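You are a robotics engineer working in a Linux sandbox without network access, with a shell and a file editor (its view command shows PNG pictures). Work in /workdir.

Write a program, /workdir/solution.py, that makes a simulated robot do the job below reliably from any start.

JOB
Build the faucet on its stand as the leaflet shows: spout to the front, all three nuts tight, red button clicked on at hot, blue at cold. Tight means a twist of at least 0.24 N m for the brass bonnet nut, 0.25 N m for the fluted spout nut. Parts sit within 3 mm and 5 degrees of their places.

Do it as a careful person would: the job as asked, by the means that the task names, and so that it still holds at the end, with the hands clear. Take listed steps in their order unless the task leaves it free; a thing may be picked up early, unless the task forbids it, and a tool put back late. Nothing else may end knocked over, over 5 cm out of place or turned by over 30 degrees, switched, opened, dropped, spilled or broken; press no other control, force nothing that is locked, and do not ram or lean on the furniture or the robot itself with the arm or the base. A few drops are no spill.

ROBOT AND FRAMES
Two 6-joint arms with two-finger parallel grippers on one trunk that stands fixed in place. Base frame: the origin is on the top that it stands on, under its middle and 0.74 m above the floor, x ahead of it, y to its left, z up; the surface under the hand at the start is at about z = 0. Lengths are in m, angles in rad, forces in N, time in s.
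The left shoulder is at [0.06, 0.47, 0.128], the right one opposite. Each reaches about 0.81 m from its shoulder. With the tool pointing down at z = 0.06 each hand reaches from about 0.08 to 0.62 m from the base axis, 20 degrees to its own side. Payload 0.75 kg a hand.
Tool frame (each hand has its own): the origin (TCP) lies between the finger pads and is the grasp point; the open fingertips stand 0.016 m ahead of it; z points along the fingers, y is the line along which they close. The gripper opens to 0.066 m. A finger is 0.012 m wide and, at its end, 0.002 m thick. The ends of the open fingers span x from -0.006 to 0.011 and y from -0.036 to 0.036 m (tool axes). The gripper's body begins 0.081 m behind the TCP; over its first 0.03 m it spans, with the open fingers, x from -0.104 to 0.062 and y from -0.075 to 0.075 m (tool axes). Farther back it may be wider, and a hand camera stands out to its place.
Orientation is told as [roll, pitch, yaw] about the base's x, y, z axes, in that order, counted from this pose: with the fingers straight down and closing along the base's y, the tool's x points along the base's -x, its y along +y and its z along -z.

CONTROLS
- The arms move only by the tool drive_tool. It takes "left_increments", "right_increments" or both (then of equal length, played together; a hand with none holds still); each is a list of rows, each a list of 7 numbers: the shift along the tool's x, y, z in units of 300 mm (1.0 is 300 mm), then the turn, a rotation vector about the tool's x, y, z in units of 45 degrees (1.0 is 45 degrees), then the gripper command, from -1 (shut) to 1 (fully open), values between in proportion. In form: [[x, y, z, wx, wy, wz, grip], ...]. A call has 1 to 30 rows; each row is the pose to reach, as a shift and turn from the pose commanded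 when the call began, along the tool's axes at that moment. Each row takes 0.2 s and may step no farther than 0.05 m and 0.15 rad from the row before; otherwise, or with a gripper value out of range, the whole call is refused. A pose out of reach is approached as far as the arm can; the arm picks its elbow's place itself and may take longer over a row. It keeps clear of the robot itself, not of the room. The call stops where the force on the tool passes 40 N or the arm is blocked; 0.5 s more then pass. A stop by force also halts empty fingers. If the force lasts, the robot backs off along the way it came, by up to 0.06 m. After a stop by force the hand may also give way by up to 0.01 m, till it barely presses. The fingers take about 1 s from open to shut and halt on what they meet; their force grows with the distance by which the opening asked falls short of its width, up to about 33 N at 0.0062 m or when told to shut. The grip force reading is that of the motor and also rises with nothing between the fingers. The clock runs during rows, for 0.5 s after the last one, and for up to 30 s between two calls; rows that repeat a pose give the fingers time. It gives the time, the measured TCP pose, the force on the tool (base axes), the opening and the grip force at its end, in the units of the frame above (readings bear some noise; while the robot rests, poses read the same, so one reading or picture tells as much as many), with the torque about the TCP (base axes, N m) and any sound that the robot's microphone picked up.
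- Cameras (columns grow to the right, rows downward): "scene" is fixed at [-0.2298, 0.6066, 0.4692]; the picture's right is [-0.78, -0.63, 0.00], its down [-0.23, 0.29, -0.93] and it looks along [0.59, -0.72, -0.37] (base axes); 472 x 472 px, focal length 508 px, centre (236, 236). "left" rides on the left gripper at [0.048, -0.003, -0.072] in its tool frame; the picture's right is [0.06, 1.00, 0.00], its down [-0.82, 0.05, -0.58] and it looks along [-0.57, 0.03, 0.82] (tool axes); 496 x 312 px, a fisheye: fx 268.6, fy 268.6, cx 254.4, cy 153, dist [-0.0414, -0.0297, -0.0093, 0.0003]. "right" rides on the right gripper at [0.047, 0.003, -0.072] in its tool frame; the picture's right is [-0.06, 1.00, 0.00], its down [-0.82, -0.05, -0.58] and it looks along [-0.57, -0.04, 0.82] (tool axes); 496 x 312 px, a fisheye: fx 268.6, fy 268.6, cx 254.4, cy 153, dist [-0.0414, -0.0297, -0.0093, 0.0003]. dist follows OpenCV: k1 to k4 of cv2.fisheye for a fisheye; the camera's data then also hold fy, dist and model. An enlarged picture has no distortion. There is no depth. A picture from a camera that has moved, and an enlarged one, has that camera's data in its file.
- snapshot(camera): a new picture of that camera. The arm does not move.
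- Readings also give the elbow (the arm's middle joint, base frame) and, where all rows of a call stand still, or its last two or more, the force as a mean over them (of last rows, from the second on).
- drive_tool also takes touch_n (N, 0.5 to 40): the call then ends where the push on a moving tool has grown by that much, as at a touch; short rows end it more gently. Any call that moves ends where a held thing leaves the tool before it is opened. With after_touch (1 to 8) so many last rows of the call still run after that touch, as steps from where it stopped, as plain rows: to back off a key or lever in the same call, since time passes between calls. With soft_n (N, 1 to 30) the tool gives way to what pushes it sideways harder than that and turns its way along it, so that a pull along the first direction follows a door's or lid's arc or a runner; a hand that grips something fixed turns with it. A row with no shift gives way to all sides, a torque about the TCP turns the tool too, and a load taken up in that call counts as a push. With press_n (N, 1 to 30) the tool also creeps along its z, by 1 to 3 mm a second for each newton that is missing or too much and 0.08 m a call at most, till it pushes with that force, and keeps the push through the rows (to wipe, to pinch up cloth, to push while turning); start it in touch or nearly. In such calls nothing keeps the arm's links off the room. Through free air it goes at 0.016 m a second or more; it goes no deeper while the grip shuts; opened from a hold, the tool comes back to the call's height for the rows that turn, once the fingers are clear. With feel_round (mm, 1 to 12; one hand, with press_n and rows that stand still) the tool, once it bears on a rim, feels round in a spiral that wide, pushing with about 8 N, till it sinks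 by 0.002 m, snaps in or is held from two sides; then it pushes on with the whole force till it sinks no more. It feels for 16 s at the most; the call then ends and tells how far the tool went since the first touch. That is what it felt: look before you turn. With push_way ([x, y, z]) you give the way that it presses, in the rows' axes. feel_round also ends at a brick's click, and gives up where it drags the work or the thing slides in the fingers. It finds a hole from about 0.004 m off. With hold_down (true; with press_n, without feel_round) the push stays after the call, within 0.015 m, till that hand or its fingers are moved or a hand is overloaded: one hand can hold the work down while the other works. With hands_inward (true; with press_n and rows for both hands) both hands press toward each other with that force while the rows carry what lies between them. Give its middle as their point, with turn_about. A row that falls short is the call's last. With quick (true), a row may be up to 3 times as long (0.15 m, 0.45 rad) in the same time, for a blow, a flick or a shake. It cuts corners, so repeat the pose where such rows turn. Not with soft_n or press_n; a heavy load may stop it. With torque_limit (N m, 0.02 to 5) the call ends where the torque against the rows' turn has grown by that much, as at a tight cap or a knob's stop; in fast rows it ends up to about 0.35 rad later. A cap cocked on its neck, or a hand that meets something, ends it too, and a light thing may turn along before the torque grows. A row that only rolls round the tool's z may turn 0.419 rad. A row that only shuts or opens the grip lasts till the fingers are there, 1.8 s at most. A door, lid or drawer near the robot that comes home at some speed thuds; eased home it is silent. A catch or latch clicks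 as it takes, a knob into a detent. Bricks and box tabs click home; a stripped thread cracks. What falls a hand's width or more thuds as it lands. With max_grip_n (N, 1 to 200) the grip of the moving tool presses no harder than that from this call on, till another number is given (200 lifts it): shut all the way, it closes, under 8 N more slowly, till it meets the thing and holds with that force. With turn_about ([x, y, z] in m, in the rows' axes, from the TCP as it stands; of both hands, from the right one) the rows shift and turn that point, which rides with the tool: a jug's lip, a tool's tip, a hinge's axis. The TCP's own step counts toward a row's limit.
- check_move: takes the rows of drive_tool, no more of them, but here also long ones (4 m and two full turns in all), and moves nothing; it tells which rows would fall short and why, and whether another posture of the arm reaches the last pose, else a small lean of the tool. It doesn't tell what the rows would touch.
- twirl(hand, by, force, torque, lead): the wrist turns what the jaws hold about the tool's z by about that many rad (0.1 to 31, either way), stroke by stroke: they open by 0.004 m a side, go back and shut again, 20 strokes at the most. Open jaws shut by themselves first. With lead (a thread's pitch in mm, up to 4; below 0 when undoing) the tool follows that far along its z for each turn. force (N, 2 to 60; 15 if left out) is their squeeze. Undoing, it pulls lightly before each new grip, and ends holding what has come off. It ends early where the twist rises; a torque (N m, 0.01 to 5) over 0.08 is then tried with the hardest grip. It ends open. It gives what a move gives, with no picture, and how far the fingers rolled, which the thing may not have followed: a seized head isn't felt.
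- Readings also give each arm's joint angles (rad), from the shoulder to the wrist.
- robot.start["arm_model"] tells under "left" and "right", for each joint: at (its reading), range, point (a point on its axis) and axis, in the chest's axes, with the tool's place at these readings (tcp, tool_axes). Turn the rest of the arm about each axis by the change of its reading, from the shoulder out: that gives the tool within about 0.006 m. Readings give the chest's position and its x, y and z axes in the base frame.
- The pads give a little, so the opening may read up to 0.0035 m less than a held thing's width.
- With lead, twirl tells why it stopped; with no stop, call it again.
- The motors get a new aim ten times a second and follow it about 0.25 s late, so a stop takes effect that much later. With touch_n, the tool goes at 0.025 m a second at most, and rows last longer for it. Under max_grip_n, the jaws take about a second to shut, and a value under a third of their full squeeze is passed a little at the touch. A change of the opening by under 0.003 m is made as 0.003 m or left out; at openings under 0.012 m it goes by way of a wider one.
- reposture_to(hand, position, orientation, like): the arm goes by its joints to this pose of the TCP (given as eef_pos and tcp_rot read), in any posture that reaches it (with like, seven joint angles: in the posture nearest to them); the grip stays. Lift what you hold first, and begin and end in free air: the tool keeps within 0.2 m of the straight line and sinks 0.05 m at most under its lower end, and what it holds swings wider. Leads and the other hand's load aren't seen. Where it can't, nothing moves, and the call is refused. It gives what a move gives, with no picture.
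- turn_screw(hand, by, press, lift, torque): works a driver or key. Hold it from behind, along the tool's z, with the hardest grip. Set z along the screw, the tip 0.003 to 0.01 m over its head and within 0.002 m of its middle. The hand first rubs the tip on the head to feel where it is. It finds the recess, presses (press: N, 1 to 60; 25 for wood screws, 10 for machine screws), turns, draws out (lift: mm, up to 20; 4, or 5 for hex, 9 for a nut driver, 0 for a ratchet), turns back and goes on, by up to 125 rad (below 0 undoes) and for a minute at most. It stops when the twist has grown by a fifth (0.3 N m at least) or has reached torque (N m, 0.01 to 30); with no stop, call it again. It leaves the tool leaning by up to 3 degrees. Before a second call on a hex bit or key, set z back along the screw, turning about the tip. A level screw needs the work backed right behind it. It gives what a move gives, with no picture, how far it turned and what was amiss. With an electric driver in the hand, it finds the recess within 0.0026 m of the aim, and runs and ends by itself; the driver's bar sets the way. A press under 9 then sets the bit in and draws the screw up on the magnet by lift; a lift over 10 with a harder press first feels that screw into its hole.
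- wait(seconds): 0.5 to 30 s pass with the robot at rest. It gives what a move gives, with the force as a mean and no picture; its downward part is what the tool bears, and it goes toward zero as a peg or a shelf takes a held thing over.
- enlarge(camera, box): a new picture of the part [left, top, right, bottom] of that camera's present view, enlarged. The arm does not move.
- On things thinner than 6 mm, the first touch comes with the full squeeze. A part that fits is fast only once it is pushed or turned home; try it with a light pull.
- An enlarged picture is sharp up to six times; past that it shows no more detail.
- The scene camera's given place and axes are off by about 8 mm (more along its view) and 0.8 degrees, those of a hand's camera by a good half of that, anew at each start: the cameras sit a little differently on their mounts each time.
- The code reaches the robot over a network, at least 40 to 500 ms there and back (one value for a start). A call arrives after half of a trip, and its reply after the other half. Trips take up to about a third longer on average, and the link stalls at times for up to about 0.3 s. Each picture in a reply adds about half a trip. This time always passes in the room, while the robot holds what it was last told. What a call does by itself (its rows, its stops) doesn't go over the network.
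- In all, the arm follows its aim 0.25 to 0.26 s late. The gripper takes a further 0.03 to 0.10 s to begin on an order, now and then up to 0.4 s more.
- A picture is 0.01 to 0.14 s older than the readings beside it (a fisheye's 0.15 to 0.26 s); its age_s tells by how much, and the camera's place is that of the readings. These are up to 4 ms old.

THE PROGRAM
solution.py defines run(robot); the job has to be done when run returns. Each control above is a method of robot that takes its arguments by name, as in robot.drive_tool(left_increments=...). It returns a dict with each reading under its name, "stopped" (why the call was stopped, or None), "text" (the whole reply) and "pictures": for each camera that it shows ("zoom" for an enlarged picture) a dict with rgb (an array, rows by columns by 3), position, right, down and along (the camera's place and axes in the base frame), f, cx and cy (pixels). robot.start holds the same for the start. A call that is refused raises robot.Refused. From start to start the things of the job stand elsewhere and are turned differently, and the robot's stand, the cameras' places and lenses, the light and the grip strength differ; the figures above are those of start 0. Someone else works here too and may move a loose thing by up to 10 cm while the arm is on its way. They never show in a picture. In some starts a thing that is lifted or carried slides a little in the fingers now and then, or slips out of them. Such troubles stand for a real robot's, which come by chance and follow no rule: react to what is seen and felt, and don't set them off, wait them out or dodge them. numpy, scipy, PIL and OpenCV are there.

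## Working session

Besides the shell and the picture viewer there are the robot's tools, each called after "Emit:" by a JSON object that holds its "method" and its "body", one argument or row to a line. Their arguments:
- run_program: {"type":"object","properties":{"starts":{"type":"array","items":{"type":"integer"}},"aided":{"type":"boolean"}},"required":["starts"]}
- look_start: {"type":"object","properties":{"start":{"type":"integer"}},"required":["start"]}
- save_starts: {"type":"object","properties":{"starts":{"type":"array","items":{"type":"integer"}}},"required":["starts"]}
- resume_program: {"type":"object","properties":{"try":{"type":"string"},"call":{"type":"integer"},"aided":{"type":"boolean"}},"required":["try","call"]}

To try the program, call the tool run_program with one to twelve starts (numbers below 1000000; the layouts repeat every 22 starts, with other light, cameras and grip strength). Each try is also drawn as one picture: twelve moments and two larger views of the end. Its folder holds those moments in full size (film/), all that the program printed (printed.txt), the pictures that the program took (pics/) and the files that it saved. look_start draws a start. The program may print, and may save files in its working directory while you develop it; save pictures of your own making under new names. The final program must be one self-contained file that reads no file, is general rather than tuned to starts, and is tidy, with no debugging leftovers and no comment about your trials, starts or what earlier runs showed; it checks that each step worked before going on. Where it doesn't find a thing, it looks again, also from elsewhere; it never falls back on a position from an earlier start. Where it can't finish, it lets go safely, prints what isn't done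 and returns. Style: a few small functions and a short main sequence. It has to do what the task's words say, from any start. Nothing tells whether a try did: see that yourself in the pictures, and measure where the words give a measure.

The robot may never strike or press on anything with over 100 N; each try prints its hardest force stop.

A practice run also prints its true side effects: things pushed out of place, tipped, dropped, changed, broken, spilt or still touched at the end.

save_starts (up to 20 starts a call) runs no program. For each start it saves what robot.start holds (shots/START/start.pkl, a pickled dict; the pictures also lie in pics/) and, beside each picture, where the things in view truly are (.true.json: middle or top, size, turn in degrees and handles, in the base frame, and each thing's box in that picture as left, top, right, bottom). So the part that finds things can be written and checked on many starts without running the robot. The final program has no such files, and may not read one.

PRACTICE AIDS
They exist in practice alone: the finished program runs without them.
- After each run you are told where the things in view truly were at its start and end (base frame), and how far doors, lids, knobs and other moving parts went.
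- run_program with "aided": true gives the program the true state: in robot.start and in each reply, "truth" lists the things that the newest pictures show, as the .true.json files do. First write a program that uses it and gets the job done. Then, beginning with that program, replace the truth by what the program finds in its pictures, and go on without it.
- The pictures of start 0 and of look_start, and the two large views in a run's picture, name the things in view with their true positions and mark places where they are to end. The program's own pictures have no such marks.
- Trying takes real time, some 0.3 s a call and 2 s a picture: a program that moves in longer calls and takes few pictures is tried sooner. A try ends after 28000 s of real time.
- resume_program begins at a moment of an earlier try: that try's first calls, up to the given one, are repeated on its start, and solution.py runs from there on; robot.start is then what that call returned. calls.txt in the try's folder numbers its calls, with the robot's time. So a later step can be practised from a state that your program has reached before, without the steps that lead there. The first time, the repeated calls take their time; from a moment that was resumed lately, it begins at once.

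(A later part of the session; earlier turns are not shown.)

Emit:
{"method": "run_program", "body": {
  "starts": [58,59,60,61,62,63,64,65,66,67,68,69],
  "aided": true
}}

```text
start 58: the program ran to its end; ended at 338 s after 191 calls; force stops 0; side effects: tf body is still touched; picture: runs/062_start58/film.png
truly, at the start (base frame, m): chrome deck plate middle [0.509, -0.08, 0.019], turned -90.0 degrees; valve cartridge middle [0.346, 0.115, 0.047], turned -90.0 degrees; fiber gasket middle [0.346, 0.172, 0.022], turned -90.0 degrees; chrome dome middle [0.416, 0.128, 0.031], turned -90.0 degrees; cross handle middle [0.417, 0.306, 0.01], turned 106.0 degrees; spout seal ring middle [0.54, -0.325, 0.022], turned -90.0 degrees; valve cartridge middle [0.346, -0.275, 0.047], turned -90.0 degrees; fiber gasket middle [0.346, -0.332, 0.022], turned -90.0 degrees; chrome dome middle [0.416, -0.288, 0.031], turned -90.0 degrees; cross handle middle [0.429, -0.378, 0.022], turned -90.0 degrees; spout seal ring middle [0.54, -0.395, 0.022], turned -90.0 degrees; swing spout middle [0.539, 0.169, 0.045], turned -180.0 degrees; spray diverter middle [0.473, -0.445, 0.018], turned 13.0 degrees; brass bonnet nut middle [0.352, 0.235, 0.023], turned -90.0 degrees; red index button middle [0.482, 0.185, 0.019], turned -90.0 degrees; brass bonnet nut middle [0.352, -0.395, 0.023], turned -90.0 degrees
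truly, at the end (base frame, m): chrome deck plate middle [0.509, -0.08, 0.019], turned -90.0 degrees; valve cartridge middle [0.346, 0.115, 0.047], turned -90.0 degrees; fiber gasket middle [0.346, 0.172, 0.022], turned -90.0 degrees; chrome dome middle [0.416, 0.128, 0.031], turned -90.0 degrees; cross handle middle [0.417, 0.306, 0.01], turned 106.0 degrees; valve cartridge middle [0.346, -0.275, 0.047], turned -90.0 degrees; fiber gasket middle [0.346, -0.332, 0.022], turned -90.0 degrees; chrome dome middle [0.416, -0.288, 0.031], turned -90.0 degrees; cross handle middle [0.429, -0.378, 0.022], turned -90.0 degrees; spout seal ring middle [0.54, -0.395, 0.022], turned -90.0 degrees; swing spout middle [0.539, 0.169, 0.045], turned -180.0 degrees; spray diverter middle [0.389, -0.079, 0.11], turned -15.0 degrees; brass bonnet nut middle [0.352, 0.235, 0.023], turned -90.0 degrees; red index button middle [0.482, 0.185, 0.019], turned -90.0 degrees; brass bonnet nut middle [0.352, -0.395, 0.023], turned -90.0 degrees; blue index button middle [0.482, 0.12, 0.019], turned -90.0 degrees
the seal ring is not on its post; trying again
the right hand was stopped: stopped in row 5 (right hand): the held thing left the tool; the commanded pose is now the measured one; trying again
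the seal ring is not in the fingers; trying again
the seal ring is not in the fingers; trying again
the right hand was stopped: stopped in row 20 (right hand): the arm was blocked (hand on something outside); the commanded pose is now the measured one; trying again
the right hand was stopped: stopped in row 10 (right hand): the arm was blocked; the commanded pose is now the measured one; trying again
the seal ring is not in the fingers; trying again
the seal ring is not in the fingers; trying again
the seal ring is not in the fingers; trying again

start 59: the program ran to its end; ended at 1745 s after 752 calls; force stops 0; side effects: none; picture: runs/062_start59/film.png
truly, at the start (base frame, m): chrome deck plate middle [0.409, -0.08, 0.019], turned -90.0 degrees; valve cartridge middle [0.246, 0.115, 0.047], turned -90.0 degrees; fiber gasket middle [0.246, 0.172, 0.022], turned -90.0 degrees; chrome dome middle [0.316, 0.128, 0.031], turned -90.0 degrees; cross handle middle [0.188, 0.171, 0.012], turned 1.0 degrees; spout seal ring middle [0.44, -0.325, 0.022], turned -90.0 degrees; valve cartridge middle [0.246, -0.275, 0.047], turned -90.0 degrees; fiber gasket middle [0.246, -0.332, 0.022], turned -90.0 degrees; chrome dome middle [0.328, -0.275, 0.031], turned -72.0 degrees; cross handle middle [0.329, -0.378, 0.022], turned -90.0 degrees; spout seal ring middle [0.44, -0.395, 0.022], turned -90.0 degrees; swing spout middle [0.439, 0.169, 0.045], turned -180.0 degrees; spray diverter middle [0.483, -0.42, 0.018], turned -102.0 degrees; brass bonnet nut middle [0.252, 0.235, 0.023], turned -90.0 degrees; red index button middle [0.367, 0.17, 0.019], turned -162.0 degrees; brass bonnet nut middle [0.235, -0.391, 0.023], turned 30.0 degrees
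truly, at the end (base frame, m): chrome deck plate middle [0.409, -0.08, 0.019], turned -90.0 degrees; valve cartridge middle [0.246, 0.115, 0.047], turned -90.0 degrees; fiber gasket middle [0.246, 0.172, 0.022], turned -90.0 degrees; chrome dome middle [0.316, 0.128, 0.031], turned -90.0 degrees; cross handle middle [0.188, 0.172, 0.012], turned 1.0 degrees; spout seal ring middle [0.317, -0.017, 0.062], turned -127.0 degrees; valve cartridge middle [0.246, -0.275, 0.047], turned -90.0 degrees; fiber gasket middle [0.246, -0.332, 0.022], turned -90.0 degrees; chrome dome middle [0.328, -0.275, 0.031], turned -72.0 degrees; cross handle middle [0.329, -0.378, 0.022], turned -90.0 degrees; spout seal ring middle [0.289, -0.081, 0.044], turned -60.0 degrees; swing spout middle [0.439, 0.169, 0.045], turned -180.0 degrees; spray diverter middle [0.29, -0.08, 0.11], turned -19.0 degrees; brass bonnet nut middle [0.252, 0.235, 0.023], turned -90.0 degrees; red index button middle [0.367, 0.17, 0.019], turned -162.0 degrees; brass bonnet nut middle [0.235, -0.391, 0.023], turned 30.0 degrees
the seal ring is not on its post; trying again
the right hand was stopped: stopped in row 7 (right hand): the held thing left the tool; the commanded pose is now the measured one; trying again
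the seal ring is not on its post; trying again
the right hand was stopped: stopped in row 7 (right hand): the held thing left the tool; the commanded pose is now the measured one; trying again
no seal ring is to be seen; trying again
no seal ring is to be seen; trying again

start 60: the program ran to its end; ended at 621 s after 407 calls; force stops 0; side effects: none; picture: runs/062_start60/film.png
truly, at the start (base frame, m): chrome deck plate middle [0.509, -0.08, 0.019], turned -90.0 degrees; valve cartridge middle [0.346, 0.115, 0.047], turned -90.0 degrees; fiber gasket middle [0.346, 0.172, 0.022], turned -90.0 degrees; chrome dome middle [0.416, 0.128, 0.031], turned -90.0 degrees; cross handle middle [0.429, 0.218, 0.022], turned -90.0 degrees; spout seal ring middle [0.54, -0.325, 0.022], turned -90.0 degrees; valve cartridge middle [0.346, -0.275, 0.047], turned -90.0 degrees; fiber gasket middle [0.346, -0.332, 0.022], turned -90.0 degrees; chrome dome middle [0.416, -0.288, 0.031], turned -90.0 degrees; cross handle middle [0.46, -0.399, 0.022], turned 74.0 degrees; spout seal ring middle [0.54, -0.395, 0.022], turned -90.0 degrees; swing spout middle [0.539, 0.169, 0.045], turned -180.0 degrees; spray diverter middle [0.484, -0.33, 0.03], turned -90.0 degrees; brass bonnet nut middle [0.352, 0.235, 0.023], turned -90.0 degrees; red index button middle [0.482, 0.185, 0.019], turned -90.0 degrees; brass bonnet nut middle [0.352, -0.395, 0.023], turned -90.0 degrees
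truly, at the end (base frame, m): chrome deck plate middle [0.509, -0.08, 0.019], turned -90.0 degrees; valve cartridge middle [0.346, 0.115, 0.047], turned -90.0 degrees; fiber gasket middle [0.346, 0.172, 0.022], turned -90.0 degrees; chrome dome middle [0.416, 0.128, 0.031], turned -90.0 degrees; cross handle middle [0.429, 0.218, 0.022], turned -90.0 degrees; spout seal ring middle [0.389, -0.081, 0.044], turned -43.0 degrees; valve cartridge middle [0.346, -0.275, 0.047], turned -90.0 degrees; fiber gasket middle [0.346, -0.332, 0.022], turned -90.0 degrees; chrome dome middle [0.429, -0.343, 0.031], turned -89.0 degrees; cross handle middle [0.46, -0.399, 0.022], turned 74.0 degrees; spout seal ring middle [0.384, -0.094, 0.065], turned -9.0 degrees; swing spout middle [0.539, 0.169, 0.045], turned -180.0 degrees; spray diverter middle [0.389, -0.08, 0.11], turned -60.0 degrees; brass bonnet nut middle [0.352, 0.235, 0.023], turned -90.0 degrees; red index button middle [0.482, 0.185, 0.019], turned -90.0 degrees; brass bonnet nut middle [0.352, -0.395, 0.023], turned -90.0 degrees
the seal ring is not on its post; trying again
the seal ring is not where it was; trying again
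the seal ring is not on its post; trying again
the seal ring is not on its post; trying again
the right hand was stopped: stopped in row 9 (right hand): the held thing left the tool; the commanded pose is now the measured one; trying again

start 61: the program ran to its end; ended at 1247 s after 680 calls; force stops 0; side effects: none; picture: runs/062_start61/film.png
truly, at the start (base frame, m): chrome deck plate middle [0.409, -0.08, 0.019], turned -90.0 degrees; valve cartridge middle [0.246, 0.115, 0.047], turned -90.0 degrees; fiber gasket middle [0.246, 0.172, 0.022], turned -90.0 degrees; chrome dome middle [0.316, 0.128, 0.031], turned -90.0 degrees; cross handle middle [0.171, 0.206, 0.01], turned -68.0 degrees; spout seal ring middle [0.44, -0.325, 0.022], turned -90.0 degrees; valve cartridge middle [0.246, -0.275, 0.047], turned -90.0 degrees; fiber gasket middle [0.246, -0.332, 0.022], turned -90.0 degrees; chrome dome middle [0.316, -0.288, 0.031], turned -90.0 degrees; cross handle middle [0.329, -0.378, 0.022], turned -90.0 degrees; spout seal ring middle [0.44, -0.395, 0.022], turned -90.0 degrees; swing spout middle [0.439, 0.169, 0.045], turned -180.0 degrees; spray diverter middle [0.384, -0.33, 0.03], turned -90.0 degrees; brass bonnet nut middle [0.252, 0.235, 0.023], turned -90.0 degrees; red index button middle [0.382, 0.185, 0.019], turned -90.0 degrees; brass bonnet nut middle [0.252, -0.395, 0.023], turned -90.0 degrees
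truly, at the end (base frame, m): chrome deck plate middle [0.409, -0.08, 0.019], turned -90.0 degrees; valve cartridge middle [0.246, 0.115, 0.047], turned -90.0 degrees; fiber gasket middle [0.246, 0.172, 0.022], turned -90.0 degrees; chrome dome middle [0.316, 0.128, 0.031], turned -90.0 degrees; cross handle middle [0.171, 0.206, 0.01], turned -68.0 degrees; spout seal ring middle [0.315, -0.047, 0.044], turned -43.0 degrees; valve cartridge middle [0.246, -0.275, 0.047], turned -90.0 degrees; fiber gasket middle [0.246, -0.332, 0.022], turned -90.0 degrees; chrome dome middle [0.316, -0.288, 0.031], turned -90.0 degrees; cross handle middle [0.329, -0.378, 0.022], turned -90.0 degrees; spout seal ring middle [0.44, -0.395, 0.022], turned -90.0 degrees; swing spout middle [0.439, 0.169, 0.045], turned -180.0 degrees; spray diverter middle [0.289, -0.08, 0.11], turned -60.0 degrees; brass bonnet nut middle [0.252, 0.235, 0.023], turned -90.0 degrees; red index button middle [0.382, 0.185, 0.019], turned -90.0 degrees; brass bonnet nut middle [0.252, -0.395, 0.023], turned -90.0 degrees
the seal ring is not on its post; trying again
the right hand was stopped: stopped in row 8 (right hand): the held thing left the tool; the commanded pose is now the measured one; trying again
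the right hand was stopped: stopped in row 4 (right hand): the held thing left the tool; the commanded pose is now the measured one; trying again
the seal ring is not where it was; trying again
the seal ring is not where it was; trying again
the seal ring is not where it was; trying again
the seal ring is not where it was; trying again
the seal ring is not where it was; trying again
the seal ring is not where it was; trying again

start 62: the program ran to its end; ended at 1238 s after 751 calls; force stops 3, the hardest at 74 N; side effects: none; picture: runs/062_start62/film.png
truly, at the start (base frame, m): chrome deck plate middle [0.409, -0.08, 0.019], turned -90.0 degrees; valve cartridge middle [0.246, 0.115, 0.047], turned -90.0 degrees; fiber gasket middle [0.246, 0.172, 0.022], turned -90.0 degrees; chrome dome middle [0.316, 0.128, 0.031], turned -90.0 degrees; cross handle middle [0.15, 0.133, 0.01], turned 147.0 degrees; spout seal ring middle [0.44, -0.325, 0.022], turned -90.0 degrees; valve cartridge middle [0.246, -0.275, 0.047], turned -90.0 degrees; fiber gasket middle [0.246, -0.332, 0.022], turned -90.0 degrees; chrome dome middle [0.316, -0.288, 0.031], turned -90.0 degrees; cross handle middle [0.329, -0.395, 0.022], turned -130.0 degrees; spout seal ring middle [0.44, -0.395, 0.022], turned -90.0 degrees; swing spout middle [0.439, 0.169, 0.045], turned -180.0 degrees; spray diverter middle [0.416, -0.442, 0.018], turned 42.0 degrees; brass bonnet nut middle [0.244, 0.239, 0.023], turned -39.0 degrees; red index button middle [0.382, 0.185, 0.019], turned -90.0 degrees; brass bonnet nut middle [0.252, -0.395, 0.023], turned -90.0 degrees
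truly, at the end (base frame, m): chrome deck plate middle [0.409, -0.08, 0.019], turned -90.0 degrees; valve cartridge middle [0.246, 0.115, 0.047], turned -90.0 degrees; fiber gasket middle [0.246, 0.172, 0.022], turned -90.0 degrees; chrome dome middle [0.316, 0.128, 0.031], turned -90.0 degrees; cross handle middle [0.15, 0.133, 0.01], turned 147.0 degrees; spout seal ring middle [0.251, -0.062, 0.044], turned 45.0 degrees; valve cartridge middle [0.246, -0.275, 0.047], turned -90.0 degrees; fiber gasket middle [0.246, -0.332, 0.022], turned -90.0 degrees; chrome dome middle [0.316, -0.288, 0.031], turned -90.0 degrees; cross handle middle [0.329, -0.395, 0.022], turned -130.0 degrees; spout seal ring middle [0.297, -0.093, 0.105], turned 31.0 degrees; swing spout middle [0.439, 0.169, 0.045], turned -180.0 degrees; spray diverter middle [0.29, -0.08, 0.11], turned 30.0 degrees; brass bonnet nut middle [0.244, 0.239, 0.023], turned -39.0 degrees; red index button middle [0.382, 0.185, 0.019], turned -90.0 degrees; brass bonnet nut middle [0.252, -0.395, 0.023], turned -90.0 degrees
the seal ring is not on its post; trying again
the right hand was stopped: stopped in row 4 (right hand): the held thing left the tool; the commanded pose is now the measured one; trying again
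the seal ring does not go home; trying again
the right hand was stopped: stopped in row 24 (right hand): the force on the tool passed its limit at 62 N (the readings are from after the stop); the commanded pose is now the measured one; trying again
the right hand was stopped: stopped in row 24 (right hand): the force on the tool passed its limit at 74 N (the readings are from after the stop); the commanded pose is now the measured one; trying again
the right hand was stopped: stopped in row 24 (right hand): the force on the tool passed its limit at 48 N (the readings are from after the stop); the commanded pose is now the measured one; trying again

start 63: the program ran to its end; ended at 1109 s after 751 calls; force stops 0; side effects: none; picture: runs/062_start63/film.png
truly, at the start (base frame, m): chrome deck plate middle [0.409, -0.08, 0.019], turned -90.0 degrees; valve cartridge middle [0.246, 0.115, 0.047], turned -90.0 degrees; fiber gasket middle [0.246, 0.172, 0.022], turned -90.0 degrees; chrome dome middle [0.301, 0.144, 0.031], turned -14.0 degrees; cross handle middle [0.329, 0.218, 0.022], turned -90.0 degrees; spout seal ring middle [0.44, -0.325, 0.022], turned -90.0 degrees; valve cartridge middle [0.246, -0.275, 0.047], turned -90.0 degrees; fiber gasket middle [0.246, -0.332, 0.022], turned -90.0 degrees; chrome dome middle [0.316, -0.288, 0.031], turned -90.0 degrees; cross handle middle [0.308, -0.406, 0.022], turned 97.0 degrees; spout seal ring middle [0.44, -0.395, 0.022], turned -90.0 degrees; swing spout middle [0.439, 0.169, 0.045], turned -180.0 degrees; spray diverter middle [0.384, -0.33, 0.03], turned -90.0 degrees; brass bonnet nut middle [0.252, 0.235, 0.023], turned -90.0 degrees; red index button middle [0.382,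 0.185, 0.019], turned -90.0 degrees; brass bonnet nut middle [0.236, -0.379, 0.023], turned 15.0 degrees
truly, at the end (base frame, m): chrome deck plate middle [0.409, -0.08, 0.019], turned -90.0 degrees; valve cartridge middle [0.246, 0.115, 0.047], turned -90.0 degrees; fiber gasket middle [0.246, 0.172, 0.022], turned -90.0 degrees; chrome dome middle [0.301, 0.144, 0.031], turned -14.0 degrees; cross handle middle [0.329, 0.218, 0.022], turned -90.0 degrees; spout seal ring middle [0.274, -0.057, 0.062], turned 51.0 degrees; valve cartridge middle [0.246, -0.275, 0.047], turned -90.0 degrees; fiber gasket middle [0.246, -0.332, 0.022], turned -90.0 degrees; chrome dome middle [0.316, -0.288, 0.031], turned -90.0 degrees; cross handle middle [0.308, -0.406, 0.022], turned 97.0 degrees; spout seal ring middle [0.262, -0.11, 0.044], turned 4.0 degrees; swing spout middle [0.439, 0.169, 0.045], turned -180.0 degrees; spray diverter middle [0.29, -0.079, 0.11], turned -60.0 degrees; brass bonnet nut middle [0.252, 0.235, 0.023], turned -90.0 degrees; red index button middle [0.382, 0.185, 0.019], turned -90.0 degrees; brass bonnet nut middle [0.236, -0.379, 0.023], turned 15.0 degrees
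the seal ring is not on its post; trying again
the right hand was stopped: stopped in row 7 (right hand): the held thing left the tool; the commanded pose is now the measured one; trying again
the right hand was stopped: stopped in row 6 (right hand): the held thing left the tool; the commanded pose is now the measured one; trying again
the seal ring is not on its post; trying again
the right hand was stopped: stopped in row 6 (right hand): the held thing left the tool; the commanded pose is now the measured one; trying again
the seal ring does not come along; trying again

start 64: the program ran to its end; ended at 1616 s after 752 calls; force stops 0; side effects: none; picture: runs/062_start64/film.png
truly, at the start (base frame, m): chrome deck plate middle [0.509, -0.08, 0.019], turned -90.0 degrees; valve cartridge middle [0.346, 0.115, 0.047], turned -90.0 degrees; fiber gasket middle [0.346, 0.172, 0.022], turned -90.0 degrees; chrome dome middle [0.416, 0.128, 0.031], turned -90.0 degrees; cross handle middle [0.429, 0.218, 0.022], turned -90.0 degrees; spout seal ring middle [0.54, -0.325, 0.022], turned -90.0 degrees; valve cartridge middle [0.346, -0.275, 0.047], turned -90.0 degrees; fiber gasket middle [0.346, -0.332, 0.022], turned -90.0 degrees; chrome dome middle [0.416, -0.288, 0.031], turned -90.0 degrees; cross handle middle [0.429, -0.378, 0.022], turned -90.0 degrees; spout seal ring middle [0.54, -0.395, 0.022], turned -90.0 degrees; swing spout middle [0.539, 0.169, 0.045], turned -180.0 degrees; spray diverter middle [0.499, -0.352, 0.03], turned -34.0 degrees; brass bonnet nut middle [0.352, 0.235, 0.023], turned -90.0 degrees; red index button middle [0.482, 0.185, 0.019], turned -90.0 degrees; brass bonnet nut middle [0.353, -0.378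, 0.023], turned -13.0 degrees
truly, at the end (base frame, m): chrome deck plate middle [0.509, -0.08, 0.019], turned -90.0 degrees; valve cartridge middle [0.346, 0.115, 0.047], turned -90.0 degrees; fiber gasket middle [0.346, 0.172, 0.022], turned -90.0 degrees; chrome dome middle [0.416, 0.128, 0.031], turned -90.0 degrees; cross handle middle [0.429, 0.218, 0.022], turned -90.0 degrees; spout seal ring middle [0.398, -0.091, 0.061], turned 45.0 degrees; valve cartridge middle [0.346, -0.275, 0.047], turned -90.0 degrees; fiber gasket middle [0.346, -0.332, 0.022], turned -90.0 degrees; chrome dome middle [0.416, -0.288, 0.031], turned -90.0 degrees; cross handle middle [0.429, -0.378, 0.022], turned -90.0 degrees; spout seal ring middle [0.401, -0.094, 0.061], turned -135.0 degrees; swing spout middle [0.539, 0.169, 0.045], turned -180.0 degrees; spray diverter middle [0.39, -0.08, 0.11], turned -1.0 degrees; brass bonnet nut middle [0.352, 0.235, 0.023], turned -90.0 degrees; red index button middle [0.482, 0.185, 0.019], turned -90.0 degrees; brass bonnet nut middle [0.353, -0.378, 0.023], turned -13.0 degrees
the seal ring is not on its post; trying again
the right hand was stopped: stopped in row 7 (right hand): the held thing left the tool; the commanded pose is now the measured one; trying again
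the seal ring is not in the fingers; trying again
the seal ring is not on its post; trying again
the right hand was stopped: stopped in row 7 (right hand): the held thing left the tool; the commanded pose is now the measured one; trying again
no seal ring is to be seen; trying again
no seal ring is to be seen; trying again
no seal ring is to be seen; trying again

start 65: the program ran to its end; ended at 475 s after 290 calls; force stops 0; side effects: none; picture: runs/062_start65/film.png
truly, at the start (base frame, m): chrome deck plate middle [0.509, -0.08, 0.019], turned -90.0 degrees; valve cartridge middle [0.346, 0.115, 0.047], turned -90.0 degrees; fiber gasket middle [0.346, 0.172, 0.022], turned -90.0 degrees; chrome dome middle [0.416, 0.128, 0.031], turned -90.0 degrees; cross handle middle [0.428, 0.257, 0.022], turned 53.0 degrees; spout seal ring middle [0.54, -0.325, 0.022], turned -90.0 degrees; valve cartridge middle [0.346, -0.275, 0.047], turned -90.0 degrees; fiber gasket middle [0.346, -0.332, 0.022], turned -90.0 degrees; chrome dome middle [0.428, -0.297, 0.031], turned -125.0 degrees; cross handle middle [0.435, -0.417, 0.022], turned 93.0 degrees; spout seal ring middle [0.54, -0.395, 0.022], turned -90.0 degrees; swing spout middle [0.539, 0.169, 0.045], turned -180.0 degrees; spray diverter middle [0.494, -0.381, 0.03], turned -161.0 degrees; brass bonnet nut middle [0.352, 0.235, 0.023], turned -90.0 degrees; red index button middle [0.482, 0.185, 0.019], turned -90.0 degrees; brass bonnet nut middle [0.341, -0.402, 0.023], turned -24.0 degrees
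truly, at the end (base frame, m): chrome deck plate middle [0.509, -0.08, 0.019], turned -90.0 degrees; valve cartridge middle [0.346, 0.115, 0.047], turned -90.0 degrees; fiber gasket middle [0.346, 0.172, 0.022], turned -90.0 degrees; chrome dome middle [0.416, 0.128, 0.031], turned -90.0 degrees; cross handle middle [0.428, 0.257, 0.022], turned 53.0 degrees; spout seal ring middle [0.39, -0.079, 0.116], turned -57.0 degrees; valve cartridge middle [0.346, -0.275, 0.047], turned -90.0 degrees; fiber gasket middle [0.346, -0.332, 0.022], turned -90.0 degrees; chrome dome middle [0.428, -0.297, 0.031], turned -125.0 degrees; cross handle middle [0.435, -0.417, 0.022], turned 93.0 degrees; swing spout middle [0.539, 0.169, 0.045], turned -180.0 degrees; spray diverter middle [0.389, -0.08, 0.11], turned -124.0 degrees; brass bonnet nut middle [0.352, 0.235, 0.023], turned -90.0 degrees; red index button middle [0.482, 0.185, 0.019], turned -90.0 degrees; brass bonnet nut middle [0.341, -0.402, 0.023], turned -24.0 degrees; blue index button middle [0.482, 0.12, 0.019], turned -90.0 degrees
the seal ring is not on its post; trying again
the seal ring is not on its post; trying again
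the seal ring cannot be reached; trying again
the seal ring cannot be reached; trying again
the seal ring cannot be reached; trying again
the seal ring cannot be reached; trying again
the seal ring cannot be reached; trying again
the seal ring cannot be reached; trying again
the seal ring cannot be reached; trying again

start 66: the program ran to its end; ended at 667 s after 427 calls; force stops 0; side effects: none; picture: runs/062_start66/film.png
truly, at the start (base frame, m): chrome deck plate middle [0.409, -0.08, 0.019], turned -90.0 degrees; valve cartridge middle [0.246, 0.115, 0.047], turned -90.0 degrees; fiber gasket middle [0.246, 0.172, 0.022], turned -90.0 degrees; chrome dome middle [0.316, 0.128, 0.031], turned -90.0 degrees; cross handle middle [0.329, 0.218, 0.022], turned -90.0 degrees; spout seal ring middle [0.44, -0.325, 0.022], turned -90.0 degrees; valve cartridge middle [0.246, -0.275, 0.047], turned -90.0 degrees; fiber gasket middle [0.246, -0.332, 0.022], turned -90.0 degrees; chrome dome middle [0.316, -0.288, 0.031], turned -90.0 degrees; cross handle middle [0.329, -0.378, 0.022], turned -90.0 degrees; spout seal ring middle [0.44, -0.395, 0.022], turned -90.0 degrees; swing spout middle [0.439, 0.169, 0.045], turned -180.0 degrees; spray diverter middle [0.384, -0.33, 0.03], turned -90.0 degrees; brass bonnet nut middle [0.252, 0.246, 0.023], turned -22.0 degrees; red index button middle [0.382, 0.185, 0.019], turned -90.0 degrees; brass bonnet nut middle [0.252, -0.395, 0.023], turned -90.0 degrees
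truly, at the end (base frame, m): chrome deck plate middle [0.409, -0.08, 0.019], turned -90.0 degrees; valve cartridge middle [0.246, 0.115, 0.047], turned -90.0 degrees; fiber gasket middle [0.246, 0.172, 0.022], turned -90.0 degrees; chrome dome middle [0.316, 0.128, 0.031], turned -90.0 degrees; cross handle middle [0.329, 0.218, 0.022], turned -90.0 degrees; spout seal ring middle [0.305, -0.113, 0.044], turned 136.0 degrees; valve cartridge middle [0.246, -0.275, 0.047], turned -90.0 degrees; fiber gasket middle [0.246, -0.332, 0.022], turned -90.0 degrees; chrome dome middle [0.316, -0.288, 0.031], turned -90.0 degrees; cross handle middle [0.329, -0.378, 0.022], turned -90.0 degrees; spout seal ring middle [0.29, -0.081, 0.046], turned -60.0 degrees; swing spout middle [0.439, 0.169, 0.045], turned -180.0 degrees; spray diverter middle [0.289, -0.079, 0.11], turned -62.0 degrees; brass bonnet nut middle [0.252, 0.246, 0.023], turned -22.0 degrees; red index button middle [0.382, 0.185, 0.019], turned -90.0 degrees; blue index button middle [0.382, 0.12, 0.019], turned -90.0 degrees
the seal ring is not on its post; trying again
the right hand was stopped: stopped in row 9 (right hand): the held thing left the tool; the commanded pose is now the measured one; trying again
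the seal ring is not on its post; trying again

start 67: the program ran to its end; ended at 1415 s after 752 calls; force stops 0; side effects: none; picture: runs/062_start67/film.png
truly, at the start (base frame, m): chrome deck plate middle [0.409, -0.08, 0.019], turned -90.0 degrees; valve cartridge middle [0.246, 0.115, 0.047], turned -90.0 degrees; fiber gasket middle [0.246, 0.172, 0.022], turned -90.0 degrees; chrome dome middle [0.316, 0.128, 0.031], turned -90.0 degrees; cross handle middle [0.185, 0.241, 0.012], turned 115.0 degrees; spout seal ring middle [0.44, -0.325, 0.022], turned -90.0 degrees; valve cartridge middle [0.246, -0.275, 0.047], turned -90.0 degrees; fiber gasket middle [0.246, -0.332, 0.022], turned -90.0 degrees; chrome dome middle [0.316, -0.288, 0.031], turned -90.0 degrees; cross handle middle [0.329, -0.378, 0.022], turned -90.0 degrees; spout seal ring middle [0.44, -0.395, 0.022], turned -90.0 degrees; swing spout middle [0.439, 0.169, 0.045], turned -180.0 degrees; spray diverter middle [0.382, -0.391, 0.03], turned 60.0 degrees; brass bonnet nut middle [0.252, 0.235, 0.023], turned -90.0 degrees; red index button middle [0.389, 0.179, 0.019], turned 138.0 degrees; brass bonnet nut middle [0.252, -0.395, 0.023], turned -90.0 degrees
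truly, at the end (base frame, m): chrome deck plate middle [0.409, -0.08, 0.019], turned -90.0 degrees; valve cartridge middle [0.246, 0.115, 0.047], turned -90.0 degrees; fiber gasket middle [0.246, 0.172, 0.022], turned -90.0 degrees; chrome dome middle [0.316, 0.128, 0.031], turned -90.0 degrees; cross handle middle [0.185, 0.241, 0.012], turned 114.0 degrees; spout seal ring middle [0.277, -0.063, 0.061], turned -141.0 degrees; valve cartridge middle [0.246, -0.275, 0.047], turned -90.0 degrees; fiber gasket middle [0.246, -0.332, 0.022], turned -90.0 degrees; chrome dome middle [0.316, -0.288, 0.031], turned -90.0 degrees; cross handle middle [0.329, -0.378, 0.022], turned -90.0 degrees; spout seal ring middle [0.24, -0.084, 0.044], turned -24.0 degrees; swing spout middle [0.439, 0.169, 0.045], turned -180.0 degrees; spray diverter middle [0.289, -0.08, 0.11], turned 101.0 degrees; brass bonnet nut middle [0.252, 0.235, 0.023], turned -90.0 degrees; red index button middle [0.389, 0.179, 0.019], turned 138.0 degrees; brass bonnet nut middle [0.252, -0.395, 0.023], turned -90.0 degrees
the seal ring is not on its post; trying again
the seal ring does not go home; trying again
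the right hand was stopped: stopped in row 8 (right hand): the held thing left the tool; the commanded pose is now the measured one; trying again
the seal ring is not on its post; trying again
the right hand was stopped: stopped in row 7 (right hand): the held thing left the tool; the commanded pose is now the measured one; trying again
the seal ring is not in the fingers; trying again
the seal ring is not on its post; trying again

start 68: the program ran to its end; ended at 1198 s after 741 calls; force stops 0; side effects: none; picture: runs/062_start68/film.png
truly, at the start (base frame, m): chrome deck plate middle [0.509, -0.08, 0.019], turned -90.0 degrees; valve cartridge middle [0.346, 0.115, 0.047], turned -90.0 degrees; fiber gasket middle [0.346, 0.172, 0.022], turned -90.0 degrees; chrome dome middle [0.416, 0.128, 0.031], turned -90.0 degrees; cross handle middle [0.277, 0.137, 0.01], turned 45.0 degrees; spout seal ring middle [0.54, -0.325, 0.022], turned -90.0 degrees; valve cartridge middle [0.346, -0.275, 0.047], turned -90.0 degrees; fiber gasket middle [0.346, -0.332, 0.022], turned -90.0 degrees; chrome dome middle [0.416, -0.288, 0.031], turned -90.0 degrees; cross handle middle [0.435, -0.404, 0.022], turned 153.0 degrees; spout seal ring middle [0.54, -0.395, 0.022], turned -90.0 degrees; swing spout middle [0.539, 0.169, 0.045], turned -180.0 degrees; spray diverter middle [0.581, -0.4, 0.018], turned 70.0 degrees; brass bonnet nut middle [0.348, 0.242, 0.023], turned 44.0 degrees; red index button middle [0.482, 0.185, 0.019], turned -90.0 degrees; brass bonnet nut middle [0.352, -0.395, 0.023], turned -90.0 degrees
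truly, at the end (base frame, m): chrome deck plate middle [0.509, -0.08, 0.019], turned -90.0 degrees; valve cartridge middle [0.346, 0.115, 0.047], turned -90.0 degrees; fiber gasket middle [0.346, 0.172, 0.022], turned -90.0 degrees; chrome dome middle [0.416, 0.128, 0.031], turned -90.0 degrees; cross handle middle [0.277, 0.137, 0.01], turned 45.0 degrees; spout seal ring middle [0.363, -0.053, 0.044], turned 122.0 degrees; valve cartridge middle [0.346, -0.275, 0.047], turned -90.0 degrees; fiber gasket middle [0.346, -0.332, 0.022], turned -90.0 degrees; chrome dome middle [0.416, -0.288, 0.031], turned -90.0 degrees; cross handle middle [0.435, -0.404, 0.022], turned 153.0 degrees; spout seal ring middle [0.392, -0.082, 0.116], turned -66.0 degrees; swing spout middle [0.539, 0.169, 0.045], turned -180.0 degrees; spray diverter middle [0.389, -0.08, 0.11], turned 90.0 degrees; brass bonnet nut middle [0.348, 0.242, 0.023], turned 44.0 degrees; red index button middle [0.482, 0.185, 0.019], turned -90.0 degrees; brass bonnet nut middle [0.352, -0.395, 0.023], turned -90.0 degrees
the seal ring is not on its post; trying again
the right hand was stopped: stopped in row 9 (right hand): the held thing left the tool; the commanded pose is now the measured one; trying again
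the seal ring is not in the fingers; trying again
the seal ring does not go home; trying again
the right hand was stopped: stopped in row 1 (right hand): the held thing left the tool; the commanded pose is now the measured one; trying again
the seal ring is not on its post; trying again
the seal ring is not in the fingers; trying again
a place is out of reach; trying again
a place is out of reach; trying again
a place is out of reach; trying again
a place is out of reach; trying again
a place is out of reach; trying again
a place is out of reach; trying again

start 69: the program ran to its end; ended at 1166 s after 751 calls; force stops 0; side effects: none; picture: runs/062_start69/film.png
truly, at the start (base frame, m): chrome deck plate middle [0.409, -0.08, 0.019], turned -90.0 degrees; valve cartridge middle [0.246, 0.115, 0.047], turned -90.0 degrees; fiber gasket middle [0.246, 0.172, 0.022], turned -90.0 degrees; chrome dome middle [0.316, 0.128, 0.031], turned -90.0 degrees; cross handle middle [0.174, 0.233, 0.011], turned -105.0 degrees; spout seal ring middle [0.44, -0.325, 0.022], turned -90.0 degrees; valve cartridge middle [0.246, -0.275, 0.047], turned -90.0 degrees; fiber gasket middle [0.246, -0.332, 0.022], turned -90.0 degrees; chrome dome middle [0.316, -0.288, 0.031], turned -90.0 degrees; cross handle middle [0.329, -0.378, 0.022], turned -90.0 degrees; spout seal ring middle [0.44, -0.395, 0.022], turned -90.0 degrees; swing spout middle [0.439, 0.169, 0.045], turned -180.0 degrees; spray diverter middle [0.386, -0.437, 0.018], turned -50.0 degrees; brass bonnet nut middle [0.252, 0.235, 0.023], turned -90.0 degrees; red index button middle [0.382, 0.185, 0.019], turned -90.0 degrees; brass bonnet nut middle [0.252, -0.395, 0.023], turned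 -90.0 degrees
truly, at the end (base frame, m): chrome deck plate middle [0.409, -0.08, 0.019], turned -90.0 degrees; valve cartridge middle [0.246, 0.115, 0.047], turned -90.0 degrees; fiber gasket middle [0.246, 0.172, 0.022], turned -90.0 degrees; chrome dome middle [0.316, 0.128, 0.031], turned -90.0 degrees; cross handle middle [0.173, 0.233, 0.011], turned -105.0 degrees; spout seal ring middle [0.258, -0.055, 0.044], turned 165.0 degrees; valve cartridge middle [0.246, -0.275, 0.047], turned -90.0 degrees; fiber gasket middle [0.246, -0.332, 0.022], turned -90.0 degrees; chrome dome middle [0.316, -0.288, 0.031], turned -90.0 degrees; cross handle middle [0.329, -0.378, 0.022], turned -90.0 degrees; spout seal ring middle [0.289, -0.079, 0.046], turned -32.0 degrees; swing spout middle [0.439, 0.169, 0.045], turned -180.0 degrees; spray diverter middle [0.289, -0.08, 0.11], turned 10.0 degrees; brass bonnet nut middle [0.252, 0.235, 0.023], turned -90.0 degrees; red index button middle [0.382, 0.185, 0.019], turned -90.0 degrees; brass bonnet nut middle [0.252, -0.395, 0.023], turned -90.0 degrees
the seal ring is not on its post; trying again
the right hand was stopped: stopped in row 9 (right hand): the held thing left the tool; the commanded pose is now the measured one; trying again
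the seal ring does not go home; trying again
the seal ring does not go home; trying again
```

```bash
cd /workdir; for s in 59 60 63 66; do echo "=== $s"; ./st 062_start$s 8 34 170 | grep -v "settle\|plan\|reach"; done
```

```text
=== 59
== STEP 8 seal ring y=0 call 114 t=266 19:34:53 cpu 25 rss 428
 pre seal ring k017 (151.6 -245.6 20.0 y0 t0.4) moved [-0.4 -1.6 0. 0. ] c 0.59 TRUE d[-0.6 0.6 -0. ] z20 y0 t0 slide [-0. 0.1]
 shut [-0.3 1. -0.3] w 39.0 f 0.3
 up 24 -1.3/-6~0.1 1.1/-6~0.4 3.3/-6~0.9 [0.9 0.2]
 held seal ring k018 (152.7 -244.5 26.7 y-0 t0.1) moved [0.2 -0.1 -0.7 0. ] c 0.62 TRUE d[-0.7 0.5 1.3] z27 y0 t0 slide [-0. 0.1]
 held seal ring k019 (153.7 -244.0 63.5 y-0 t0.3) moved [0.1 0. -0.1 0. ] c 0.63 TRUE d[-0.7 1. 0.5] z64 y0 t0 slide [-0. 0.1]
== put 1 [-0.9 -2.4]
 held seal ring k020 (-1.7 1.0 135.5 y60 t0.4) moved [-0. -0.1 0.1 0. ] c 0.55 TRUE d[-0.3 -0. -0.5] z135 y60 t0 slide [-0. 0.4]
 sink 4 12.7/3~0.8 8.1/4~0.3 4.6/4~0.4 -0.0/4~1.1 -4.3/4~0.7 [-0.4 -0.5]
 pre seal ring k021 (-0.3 -1.2 115.0 y-3 t36.9) moved [-0.3 -1.2 0.5 2. ] c 0.68 TRUE d[-0.1 0.3 -0.6] z102 y60 t37 slide [-0. 0.7]
 TROUBLE the seal ring is not on its post
 pre seal ring k022 (-0.2 -0.9 114.7 y-3 t36.8) moved [-0.2 -0.9 0.2 2. ] c 0.65 TRUE d[-0.3 -0. -0.3] z102 y60 t37 slide [-0. 0.7]
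 pre seal ring k023 (-0.6 -1.7 115.1 y-3 t36.6) moved [-0.4 -0.8 0.4 -0. ] c 0.54 TRUE d[0.1 0.7 -0.7] z102 y60 t37 slide [0. 0.6]
 shut [0.3 0.3 -2.4] w 38.5 f 5.3
 up 24 3.1/-3~0.8 [0.2 0.8]
 held seal ring k024 (-1.2 -2.8 120.9 y-3 t36.1) moved [0.2 0.1 -0.6 0. ] c 0.76 TRUE d[-0.3 0.8 0.5] z110 y60 t36 slide [0. 0.6]
 #196 drive_tool: stopped in row 7 (right hand): the held thing left the tool
 TROUBLE the right hand was stopped: stopped in row 7 (right hand): the held thing left the tool
 restate [-0.8 -0.2 0.4 -0. 0.2 -0. ] [-1.6 -1.2 -3.6] True
 pre seal ring k025 (-3.4 -5.9 115.0 y-3 t28.0) moved [-3.4 -5.9 0.5 -0.5] c 0.05 TRUE d[-2.1 -2.9 1.3] z97 y57 t67 slide [-0. 0.7]
 sink 4 80.3/5 77.1/4 .. 4.4/4 1.7/4 -1.0/4 -3.5/4 [-0.5 -1. ]
=== 60
== STEP 8 seal ring y=0 call 110 t=203 19:33:22 cpu 22 rss 416
 pre seal ring k017 (151.0 -246.0 20.3 y0 t0.5) moved [-1. -0. 0.3 -0. ] c 0.58 TRUE d[-0.1 1. -0.3] z20 y0 t0 slide [0. -0.1]
 shut [-1. -0.8 -0.5] w 38.9 f 1.2
 up 24 -2.1/-6~0.3 -0.1/-6~0.2 2.6/-6~0.3 [-0.3 -0.1]
 held seal ring k018 (150.5 -247.0 26.0 y-0 t0.7) moved [-0.2 -0.1 -0.8 0. ] c 0.54 TRUE d[-0.5 1. -0. ] z26 y0 t1 slide [0. -0.1]
 held seal ring k019 (149.8 -247.6 60.0 y-0 t0.4) moved [0.1 -0. -2.1 -0. ] c 0.53 TRUE d[0.1 0.6 0. ] z60 y0 t1 slide [0. -0.1]
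== put 1 [1.4 -1.5]
 held seal ring k020 (-0.3 -0.3 137.4 y45 t0.4) moved [-0. -0. 0. 0.] c 0.56 TRUE d[0.3 0.3 -0.4] z137 y45 t0 slide [0. 0.]
 sink 4 13.2/4~0.5 11.5/4~0.3 10.3/4~0.8 3.3/4~2.1 -1.3/6~0.5 -6.8/6~1.6 [-1. 1.3]
 pre seal ring k021 (0.1 -0.2 114.4 y1 t21.8) moved [0.1 -0.2 -0.1 2.1] c 0.72 TRUE d[0.2 -0.1 -0.2] z105 y52 t22 slide [0.1 0.6]
 TROUBLE the seal ring is not on its post
 pre seal ring k022 (0.3 -0.4 114.6 y1 t21.8) moved [0.3 -0.4 0.1 2.1] c 0.70 TRUE d[-0.1 0. -0.5] z105 y52 t22 slide [0.1 0.7]
 pre seal ring k023 (0.1 -0.6 114.8 y0 t21.8) moved [-0.2 -0.2 0.1 0. ] c 0.65 TRUE d[0.2 0.3 -0.6] z105 y52 t22 slide [0.1 0.8]
 shut [-0.3 -0. -0.9] w 38.1 f 3.5
 up 24 0.1/-6~1.0 4.3/-7~0.4 [-0.3 0.3]
 held seal ring k024 (-1.1 -1.0 121.1 y1 t6.2) moved [-0.1 0.5 -1.7 -0.4] c 0.25 TRUE d[-0.1 0.1 0.9] z120 y48 t5 slide [0.1 0.8]
 pre seal ring k025 (7.8 -9.4 120.8 y18 t44.8) moved [7.7 -8.8 6. 7.8] c 0.11 TRUE d[-9.3 9.5 -78.2] z42 y47 t0 slide [0. 0.6]
 TROUBLE the seal ring is not where it was
 pre seal ring k026 (0.6 -0.2 111.2 y-7 t33.1) moved [0.6 -0.2 -3.3 -3.3] c 0.00 TRUE d[0.4 0.6 -68.8] z42 y47 t0 slide [0. 0.3]
 sink 4 85.6/4 82.0/-0 .. 2.5/4 -0.2/7 -0.2/14 -0.2/18 [-0.5 -0.8]
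=== 63
== STEP 8 seal ring y=0 call 112 t=215 19:34:17 cpu 30 rss 421
 pre seal ring k017 (151.4 -245.7 19.6 y0 t0.4) moved [-0.6 0.3 -0.4 0. ] c 0.57 TRUE d[-0.4 0.7 0.4] z20 y0 t0 slide [-0.2 0.4]
 shut [-0.1 0. -0.8] w 38.9 f 0.3
 up 24 -2.3/-7~0.6 0.1/-8~0.5 2.7/-8~0.7 [0.5 0.5]
 held seal ring k018 (152.3 -245.3 26.5 y0 t0.2) moved [0.4 -0.1 0.2 0. ] c 0.51 TRUE d[-0.3 0.3 0.5] z27 y0 t0 slide [-0.2 0.4]
 held seal ring k019 (152.4 -245.2 61.8 y0 t0.5) moved [0.1 -0. -0.2 -0. ] c 0.57 TRUE d[-0.4 1.2 0.2] z62 y0 t0 slide [-0.2 0.4]
== put 1 [-1.6 1.2]
 held seal ring k020 (-0.4 -1.1 137.4 y60 t0.2) moved [-0. -0.1 0.1 0. ] c 0.57 TRUE d[-0.6 0.1 -0.4] z137 y60 t0 slide [-0.2 0.6]
 sink 4 11.8/3~0.5 8.8/4~0.2 6.7/3~0.5 4.3/5~0.4 2.1/5~0.4 0.2/5~0.9 -2.7/4~0.7 [0.7 -0. ]
 pre seal ring k021 (0.5 0.2 113.8 y6 t26.6) moved [0.5 0.2 -0.7 3.3] c 0.49 TRUE d[-1.1 -0. -0.6] z102 y61 t26 slide [-0.2 1. ]
 TROUBLE the seal ring is not on its post
 pre seal ring k022 (0.3 0.2 114.3 y5 t26.5) moved [0.3 0.2 -0.2 2.7] c 0.49 TRUE d[-0.9 0. -1.1] z102 y61 t26 slide [-0.4 1. ]
 pre seal ring k023 (0.0 -0.0 114.2 y5 t26.7) moved [-0.3 -0.2 -0.1 -0. ] c 0.58 TRUE d[-0.6 0.2 -1. ] z102 y61 t26 slide [-0. 0.1]
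 shut [0. -0.5 -0.1] w 38.5 f 4.4
 up 24 0.7/-6~0.8 4.8/-6~0.2 [0.2 -0.1]
 held seal ring k024 (-0.6 1.6 122.2 y5 t26.3) moved [0.1 0.1 -0.3 -0. ] c 0.60 TRUE d[0. -0.3 0. ] z110 y61 t26 slide [-0. 0.1]
 #180 drive_tool: stopped in row 7 (right hand): the held thing left the tool
 TROUBLE the right hand was stopped: stopped in row 7 (right hand): the held thing left the tool
 restate [0.1 0.2 0.9 0.2 -0.1 0.1] [0.5 0.1 -0.7] True
 pre seal ring k025 (-0.1 2.5 114.1 y5 t40.0) moved [-0.1 2.5 -0.4 2.6] c 0.38 TRUE d[-0.6 -0.8 1.3] z97 y64 t41 slide [-0.1 0.3]
 pre seal ring k026 (-0.1 2.1 114.9 y5 t40.1) moved [-0. -0.4 0.7 0. ] c 0.62 TRUE d[-0.6 -0.4 0.6] z97 y64 t41 slide [-0.1 0.3]
=== 66
== STEP 8 seal ring y=0 call 111 t=215 19:32:23 cpu 25 rss 417
 pre seal ring k017 (151.9 -246.0 19.7 y-0 t0.2) moved [-0.1 -0. -0.3 -0. ] c 0.50 TRUE d[-0.9 1. 0.3] z20 y0 t0 slide [0.1 -0. ]
 shut [0.4 0.6 -0.1] w 38.9 f 1.5
 up 24 0.4/-8~1.1 5.0/-8~1.1 [1.1 0.3]
 held seal ring k018 (153.6 -245.1 27.8 y0 t0.2) moved [0.7 0.3 -0.9 -0. ] c 0.65 TRUE d[-1.6 1.1 0.2] z27 y0 t0 slide [0.1 -0. ]
 held seal ring k019 (153.1 -245.1 64.5 y0 t0.2) moved [0.1 0. -3.3 0. ] c 0.58 TRUE d[-1.1 1.1 0.5] z65 y0 t0 slide [0.1 -0. ]
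== put 1 [1.8 -1. ]
 held seal ring k020 (0.1 -2.3 138.0 y30 t0.2) moved [-0. -0.1 0.1 0. ] c 0.74 TRUE d[-0.1 -0.7 -2. ] z136 y30 t0 slide [0.1 0.1]
 sink 4 10.6/3~0.8 5.8/4~0.6 2.6/5~0.6 0.9/6~0.9 -1.4/6~1.4 -3.6/6~1.2 [0.8 0.8]
 pre seal ring k021 (0.2 0.0 113.9 y3 t26.5) moved [0.2 0. -0.6 0. ] c 0.52 TRUE d[0. -0.6 -0.7] z102 y27 t26 slide [0.2 0.5]
 TROUBLE the seal ring is not on its post
 pre seal ring k022 (-0.0 -0.1 114.0 y3 t26.6) moved [-0. -0.1 -0.5 0. ] c 0.53 TRUE d[0.2 -0.5 -0.7] z102 y27 t26 slide [0.1 0.7]
 pre seal ring k023 (-0.3 -0.4 114.0 y3 t26.9) moved [-0.3 -0.4 0.1 -0. ] c 0.64 TRUE d[0.5 -0.1 -0.8] z102 y27 t26 slide [0.2 0.2]
 shut [-0.4 -0.3 0.6] w 38.5 f 5.8
 up 24 0.4/-4~1.4 2.9/-6~0.9 [-0.5 0.7]
 held seal ring k024 (1.0 -0.9 120.7 y3 t26.5) moved [0.2 -0.1 0.2 -0. ] c 0.56 TRUE d[0.2 0.4 -0.4] z109 y27 t26 slide [0.2 0.2]
 #183 drive_tool: stopped in row 9 (right hand): the held thing left the tool
 TROUBLE the right hand was stopped: stopped in row 9 (right hand): the held thing left the tool
 restate [0.7 -0.3 1.6 0.2 -0.2 -0.2] [2.7 2.2 0.4] True
 pre seal ring k025 (0.4 -0.0 110.0 y-1 t15.7) moved [0.4 -0. -4.5 -0.1] c 0.02 TRUE d[5.1 -0.8 7.1] z97 y18 t50 slide [0. 0.2]
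 sink 4 82.1/4 79.5/4 .. 3.2/4 1.1/6 0.8/14 0.8/16 [1.3 -0.3]
```

```bash
cd /workdir; echo == 58; ./st 062_start58 8 70 170 | grep -v "settle\|reach" | tail -42;  echo == 62; ./st 062_start62 10 90 170 | grep -v "settle\|reach" | tail -40
```

```text
== 58
 shut [-0.2 0.5 -0.4] w 38.9 f 1.1
 up 24 -0.9/-6~0.2 2.7/-6~0.9 [0.4 0.8]
 held seal ring k018 (151.8 -244.7 26.7 y0 t0.5) moved [0.3 -0.1 -0.3 0. ] c 0.56 TRUE d[0.1 0.7 0.3] z27 y0 t0 slide [0.1 0. ]
 held seal ring k019 (152.5 -243.3 65.6 y1 t0.3) moved [0.1 -0. -0.1 -0. ] c 0.60 TRUE d[-0.5 0.3 0.4] z65 y1 t0 slide [0.1 0. ]
== put 1 [-2.3 -0.3]
 held seal ring k020 (-1.2 0.4 138.0 y45 t0.2) moved [-0. -0. 0.1 -0. ] c 0.63 TRUE d[0.2 -0.4 -1. ] z137 y45 t0 slide [0.1 0. ]
 sink 4 12.0/4~0.4 8.6/0~0.4 7.3/6~0.2 -0.2/4~0.6 -5.8/6~1.2 [0.8 -1. ]
 pre seal ring k021 (-0.6 -0.5 114.0 y-1 t28.3) moved [-0.6 -0.5 -0.5 2.2] c 0.70 TRUE d[0.2 0.2 0.2] z104 y38 t29 slide [0.2 0.3]
 TROUBLE the seal ring is not on its post
 pre seal ring k022 (-0.3 -0.5 114.5 y-1 t28.2) moved [-0.3 -0.5 0. 2.2] c 0.70 TRUE d[-0.1 0.2 -0.3] z104 y38 t29 slide [0.2 0.3]
 plan seal ring right 4.7 (-3.9 -3.3 126.8 h64 l28) -> (1.3 1.3 130.5 h45 l0)
 pre seal ring k023 (-0.7 -0.7 114.7 y-0 t28.4) moved [-0.4 -0.2 0.2 1.1] c 0.66 TRUE d[0.4 0.4 -0.5] z104 y38 t29 slide [0. 0.4]
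 shut [0. 0.5 0.5] w 38.4 f 7.0
 up 24 3.0/-6~0.1 [0.1 0. ]
 held seal ring k024 (-2.0 -2.3 121.1 y-0 t28.2) moved [-0. -0.3 -0.1 -0. ] c 0.79 TRUE d[0.7 0.9 0.2] z111 y38 t29 slide [0. 0.4]
 #166 drive_tool: stopped in row 5 (right hand): the held thing left the tool
 TROUBLE the right hand was stopped: stopped in row 5 (right hand): the held thing left the tool
 restate [-0.2 0.2 0.8 0.2 0.2 -0.1] [1.3 2.7 -0.8] True
 held seal ring k025 (-127.1 -7.7 11.7 y3 t29.4) moved [8.8 -8.8 0.2 0.7] c -0.30 TRUE d[126.4 3.7 102.6] z98 y45 t38 slide [0. 0.4]
 TROUBLE the seal ring is not in the fingers
 held seal ring k026 (-132.3 0.4 12.2 y-6 t37.8) moved [-0.1 0.1 0.1 -0. ] c -0.35 TRUE d[132.4 -3. 102.2] z98 y45 t38 slide [0. 0.4]
 TROUBLE the seal ring is not in the fingers
 #176 drive_tool: the right wrist leant on something, up to 15 N | stopped in row 20 (right hand): the arm was blocked (hand on something outside)
 TROUBLE the right hand was stopped: stopped in row 20 (right hand): the arm was blocked (hand on something outside)
 restate [0.3 -0.2 0.2 0. -0. 0.1] [3.5 4.2 0.4] True
 #180 drive_tool: the right wrist leant on something, up to 27 N | stopped in row 10 (right hand): the arm was blocked
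 TROUBLE the right hand was stopped: stopped in row 10 (right hand): the arm was blocked
 restate [0.1 -0.1 0.5 0.1 -0.1 -0. ] [-3.4 -2.3 -3.3] True
 held seal ring k027 (-133.6 1.1 25.3 y-0 t0.4) moved [0. 0. 0. 0.] c -0.36 TRUE d[115.6 -5.1 34.7] z40 y182 t90 slide [0. 0.4]
 TROUBLE the seal ring is not in the fingers
 held seal ring k028 (-133.1 0.9 24.5 y-0 t0.6) moved [0. 0. 0. 0.] c -0.36 TRUE d[115.1 -4. 35.5] z40 y182 t90 slide [0. 0.4]
 TROUBLE the seal ring is not in the fingers
 held seal ring k029 (-133.5 0.8 25.5 y-0 t0.6) moved [0. 0. 0. 0.] c -0.36 TRUE d[115.5 -3.8 34.5] z40 y182 t90 slide [0. 0.4]
 TROUBLE the seal ring is not in the fingers
GAVE UP Traceback (most recent call last):
 File "solution.py", line 1848, in run
 _count[0] = 10 * n; checkpoint(bench, STEPS[8 + 2 * n]); do_step(bench, step); log('== DONE')
 ~~~~~~~^^^^^^^^^^^^^
 File "solution.py", line 1662, in do_step
 raise Trouble(f'the {step.kind.name} could not be fitted')
<run_path>.Trouble: the seal ring could not be fitted

== 62
```

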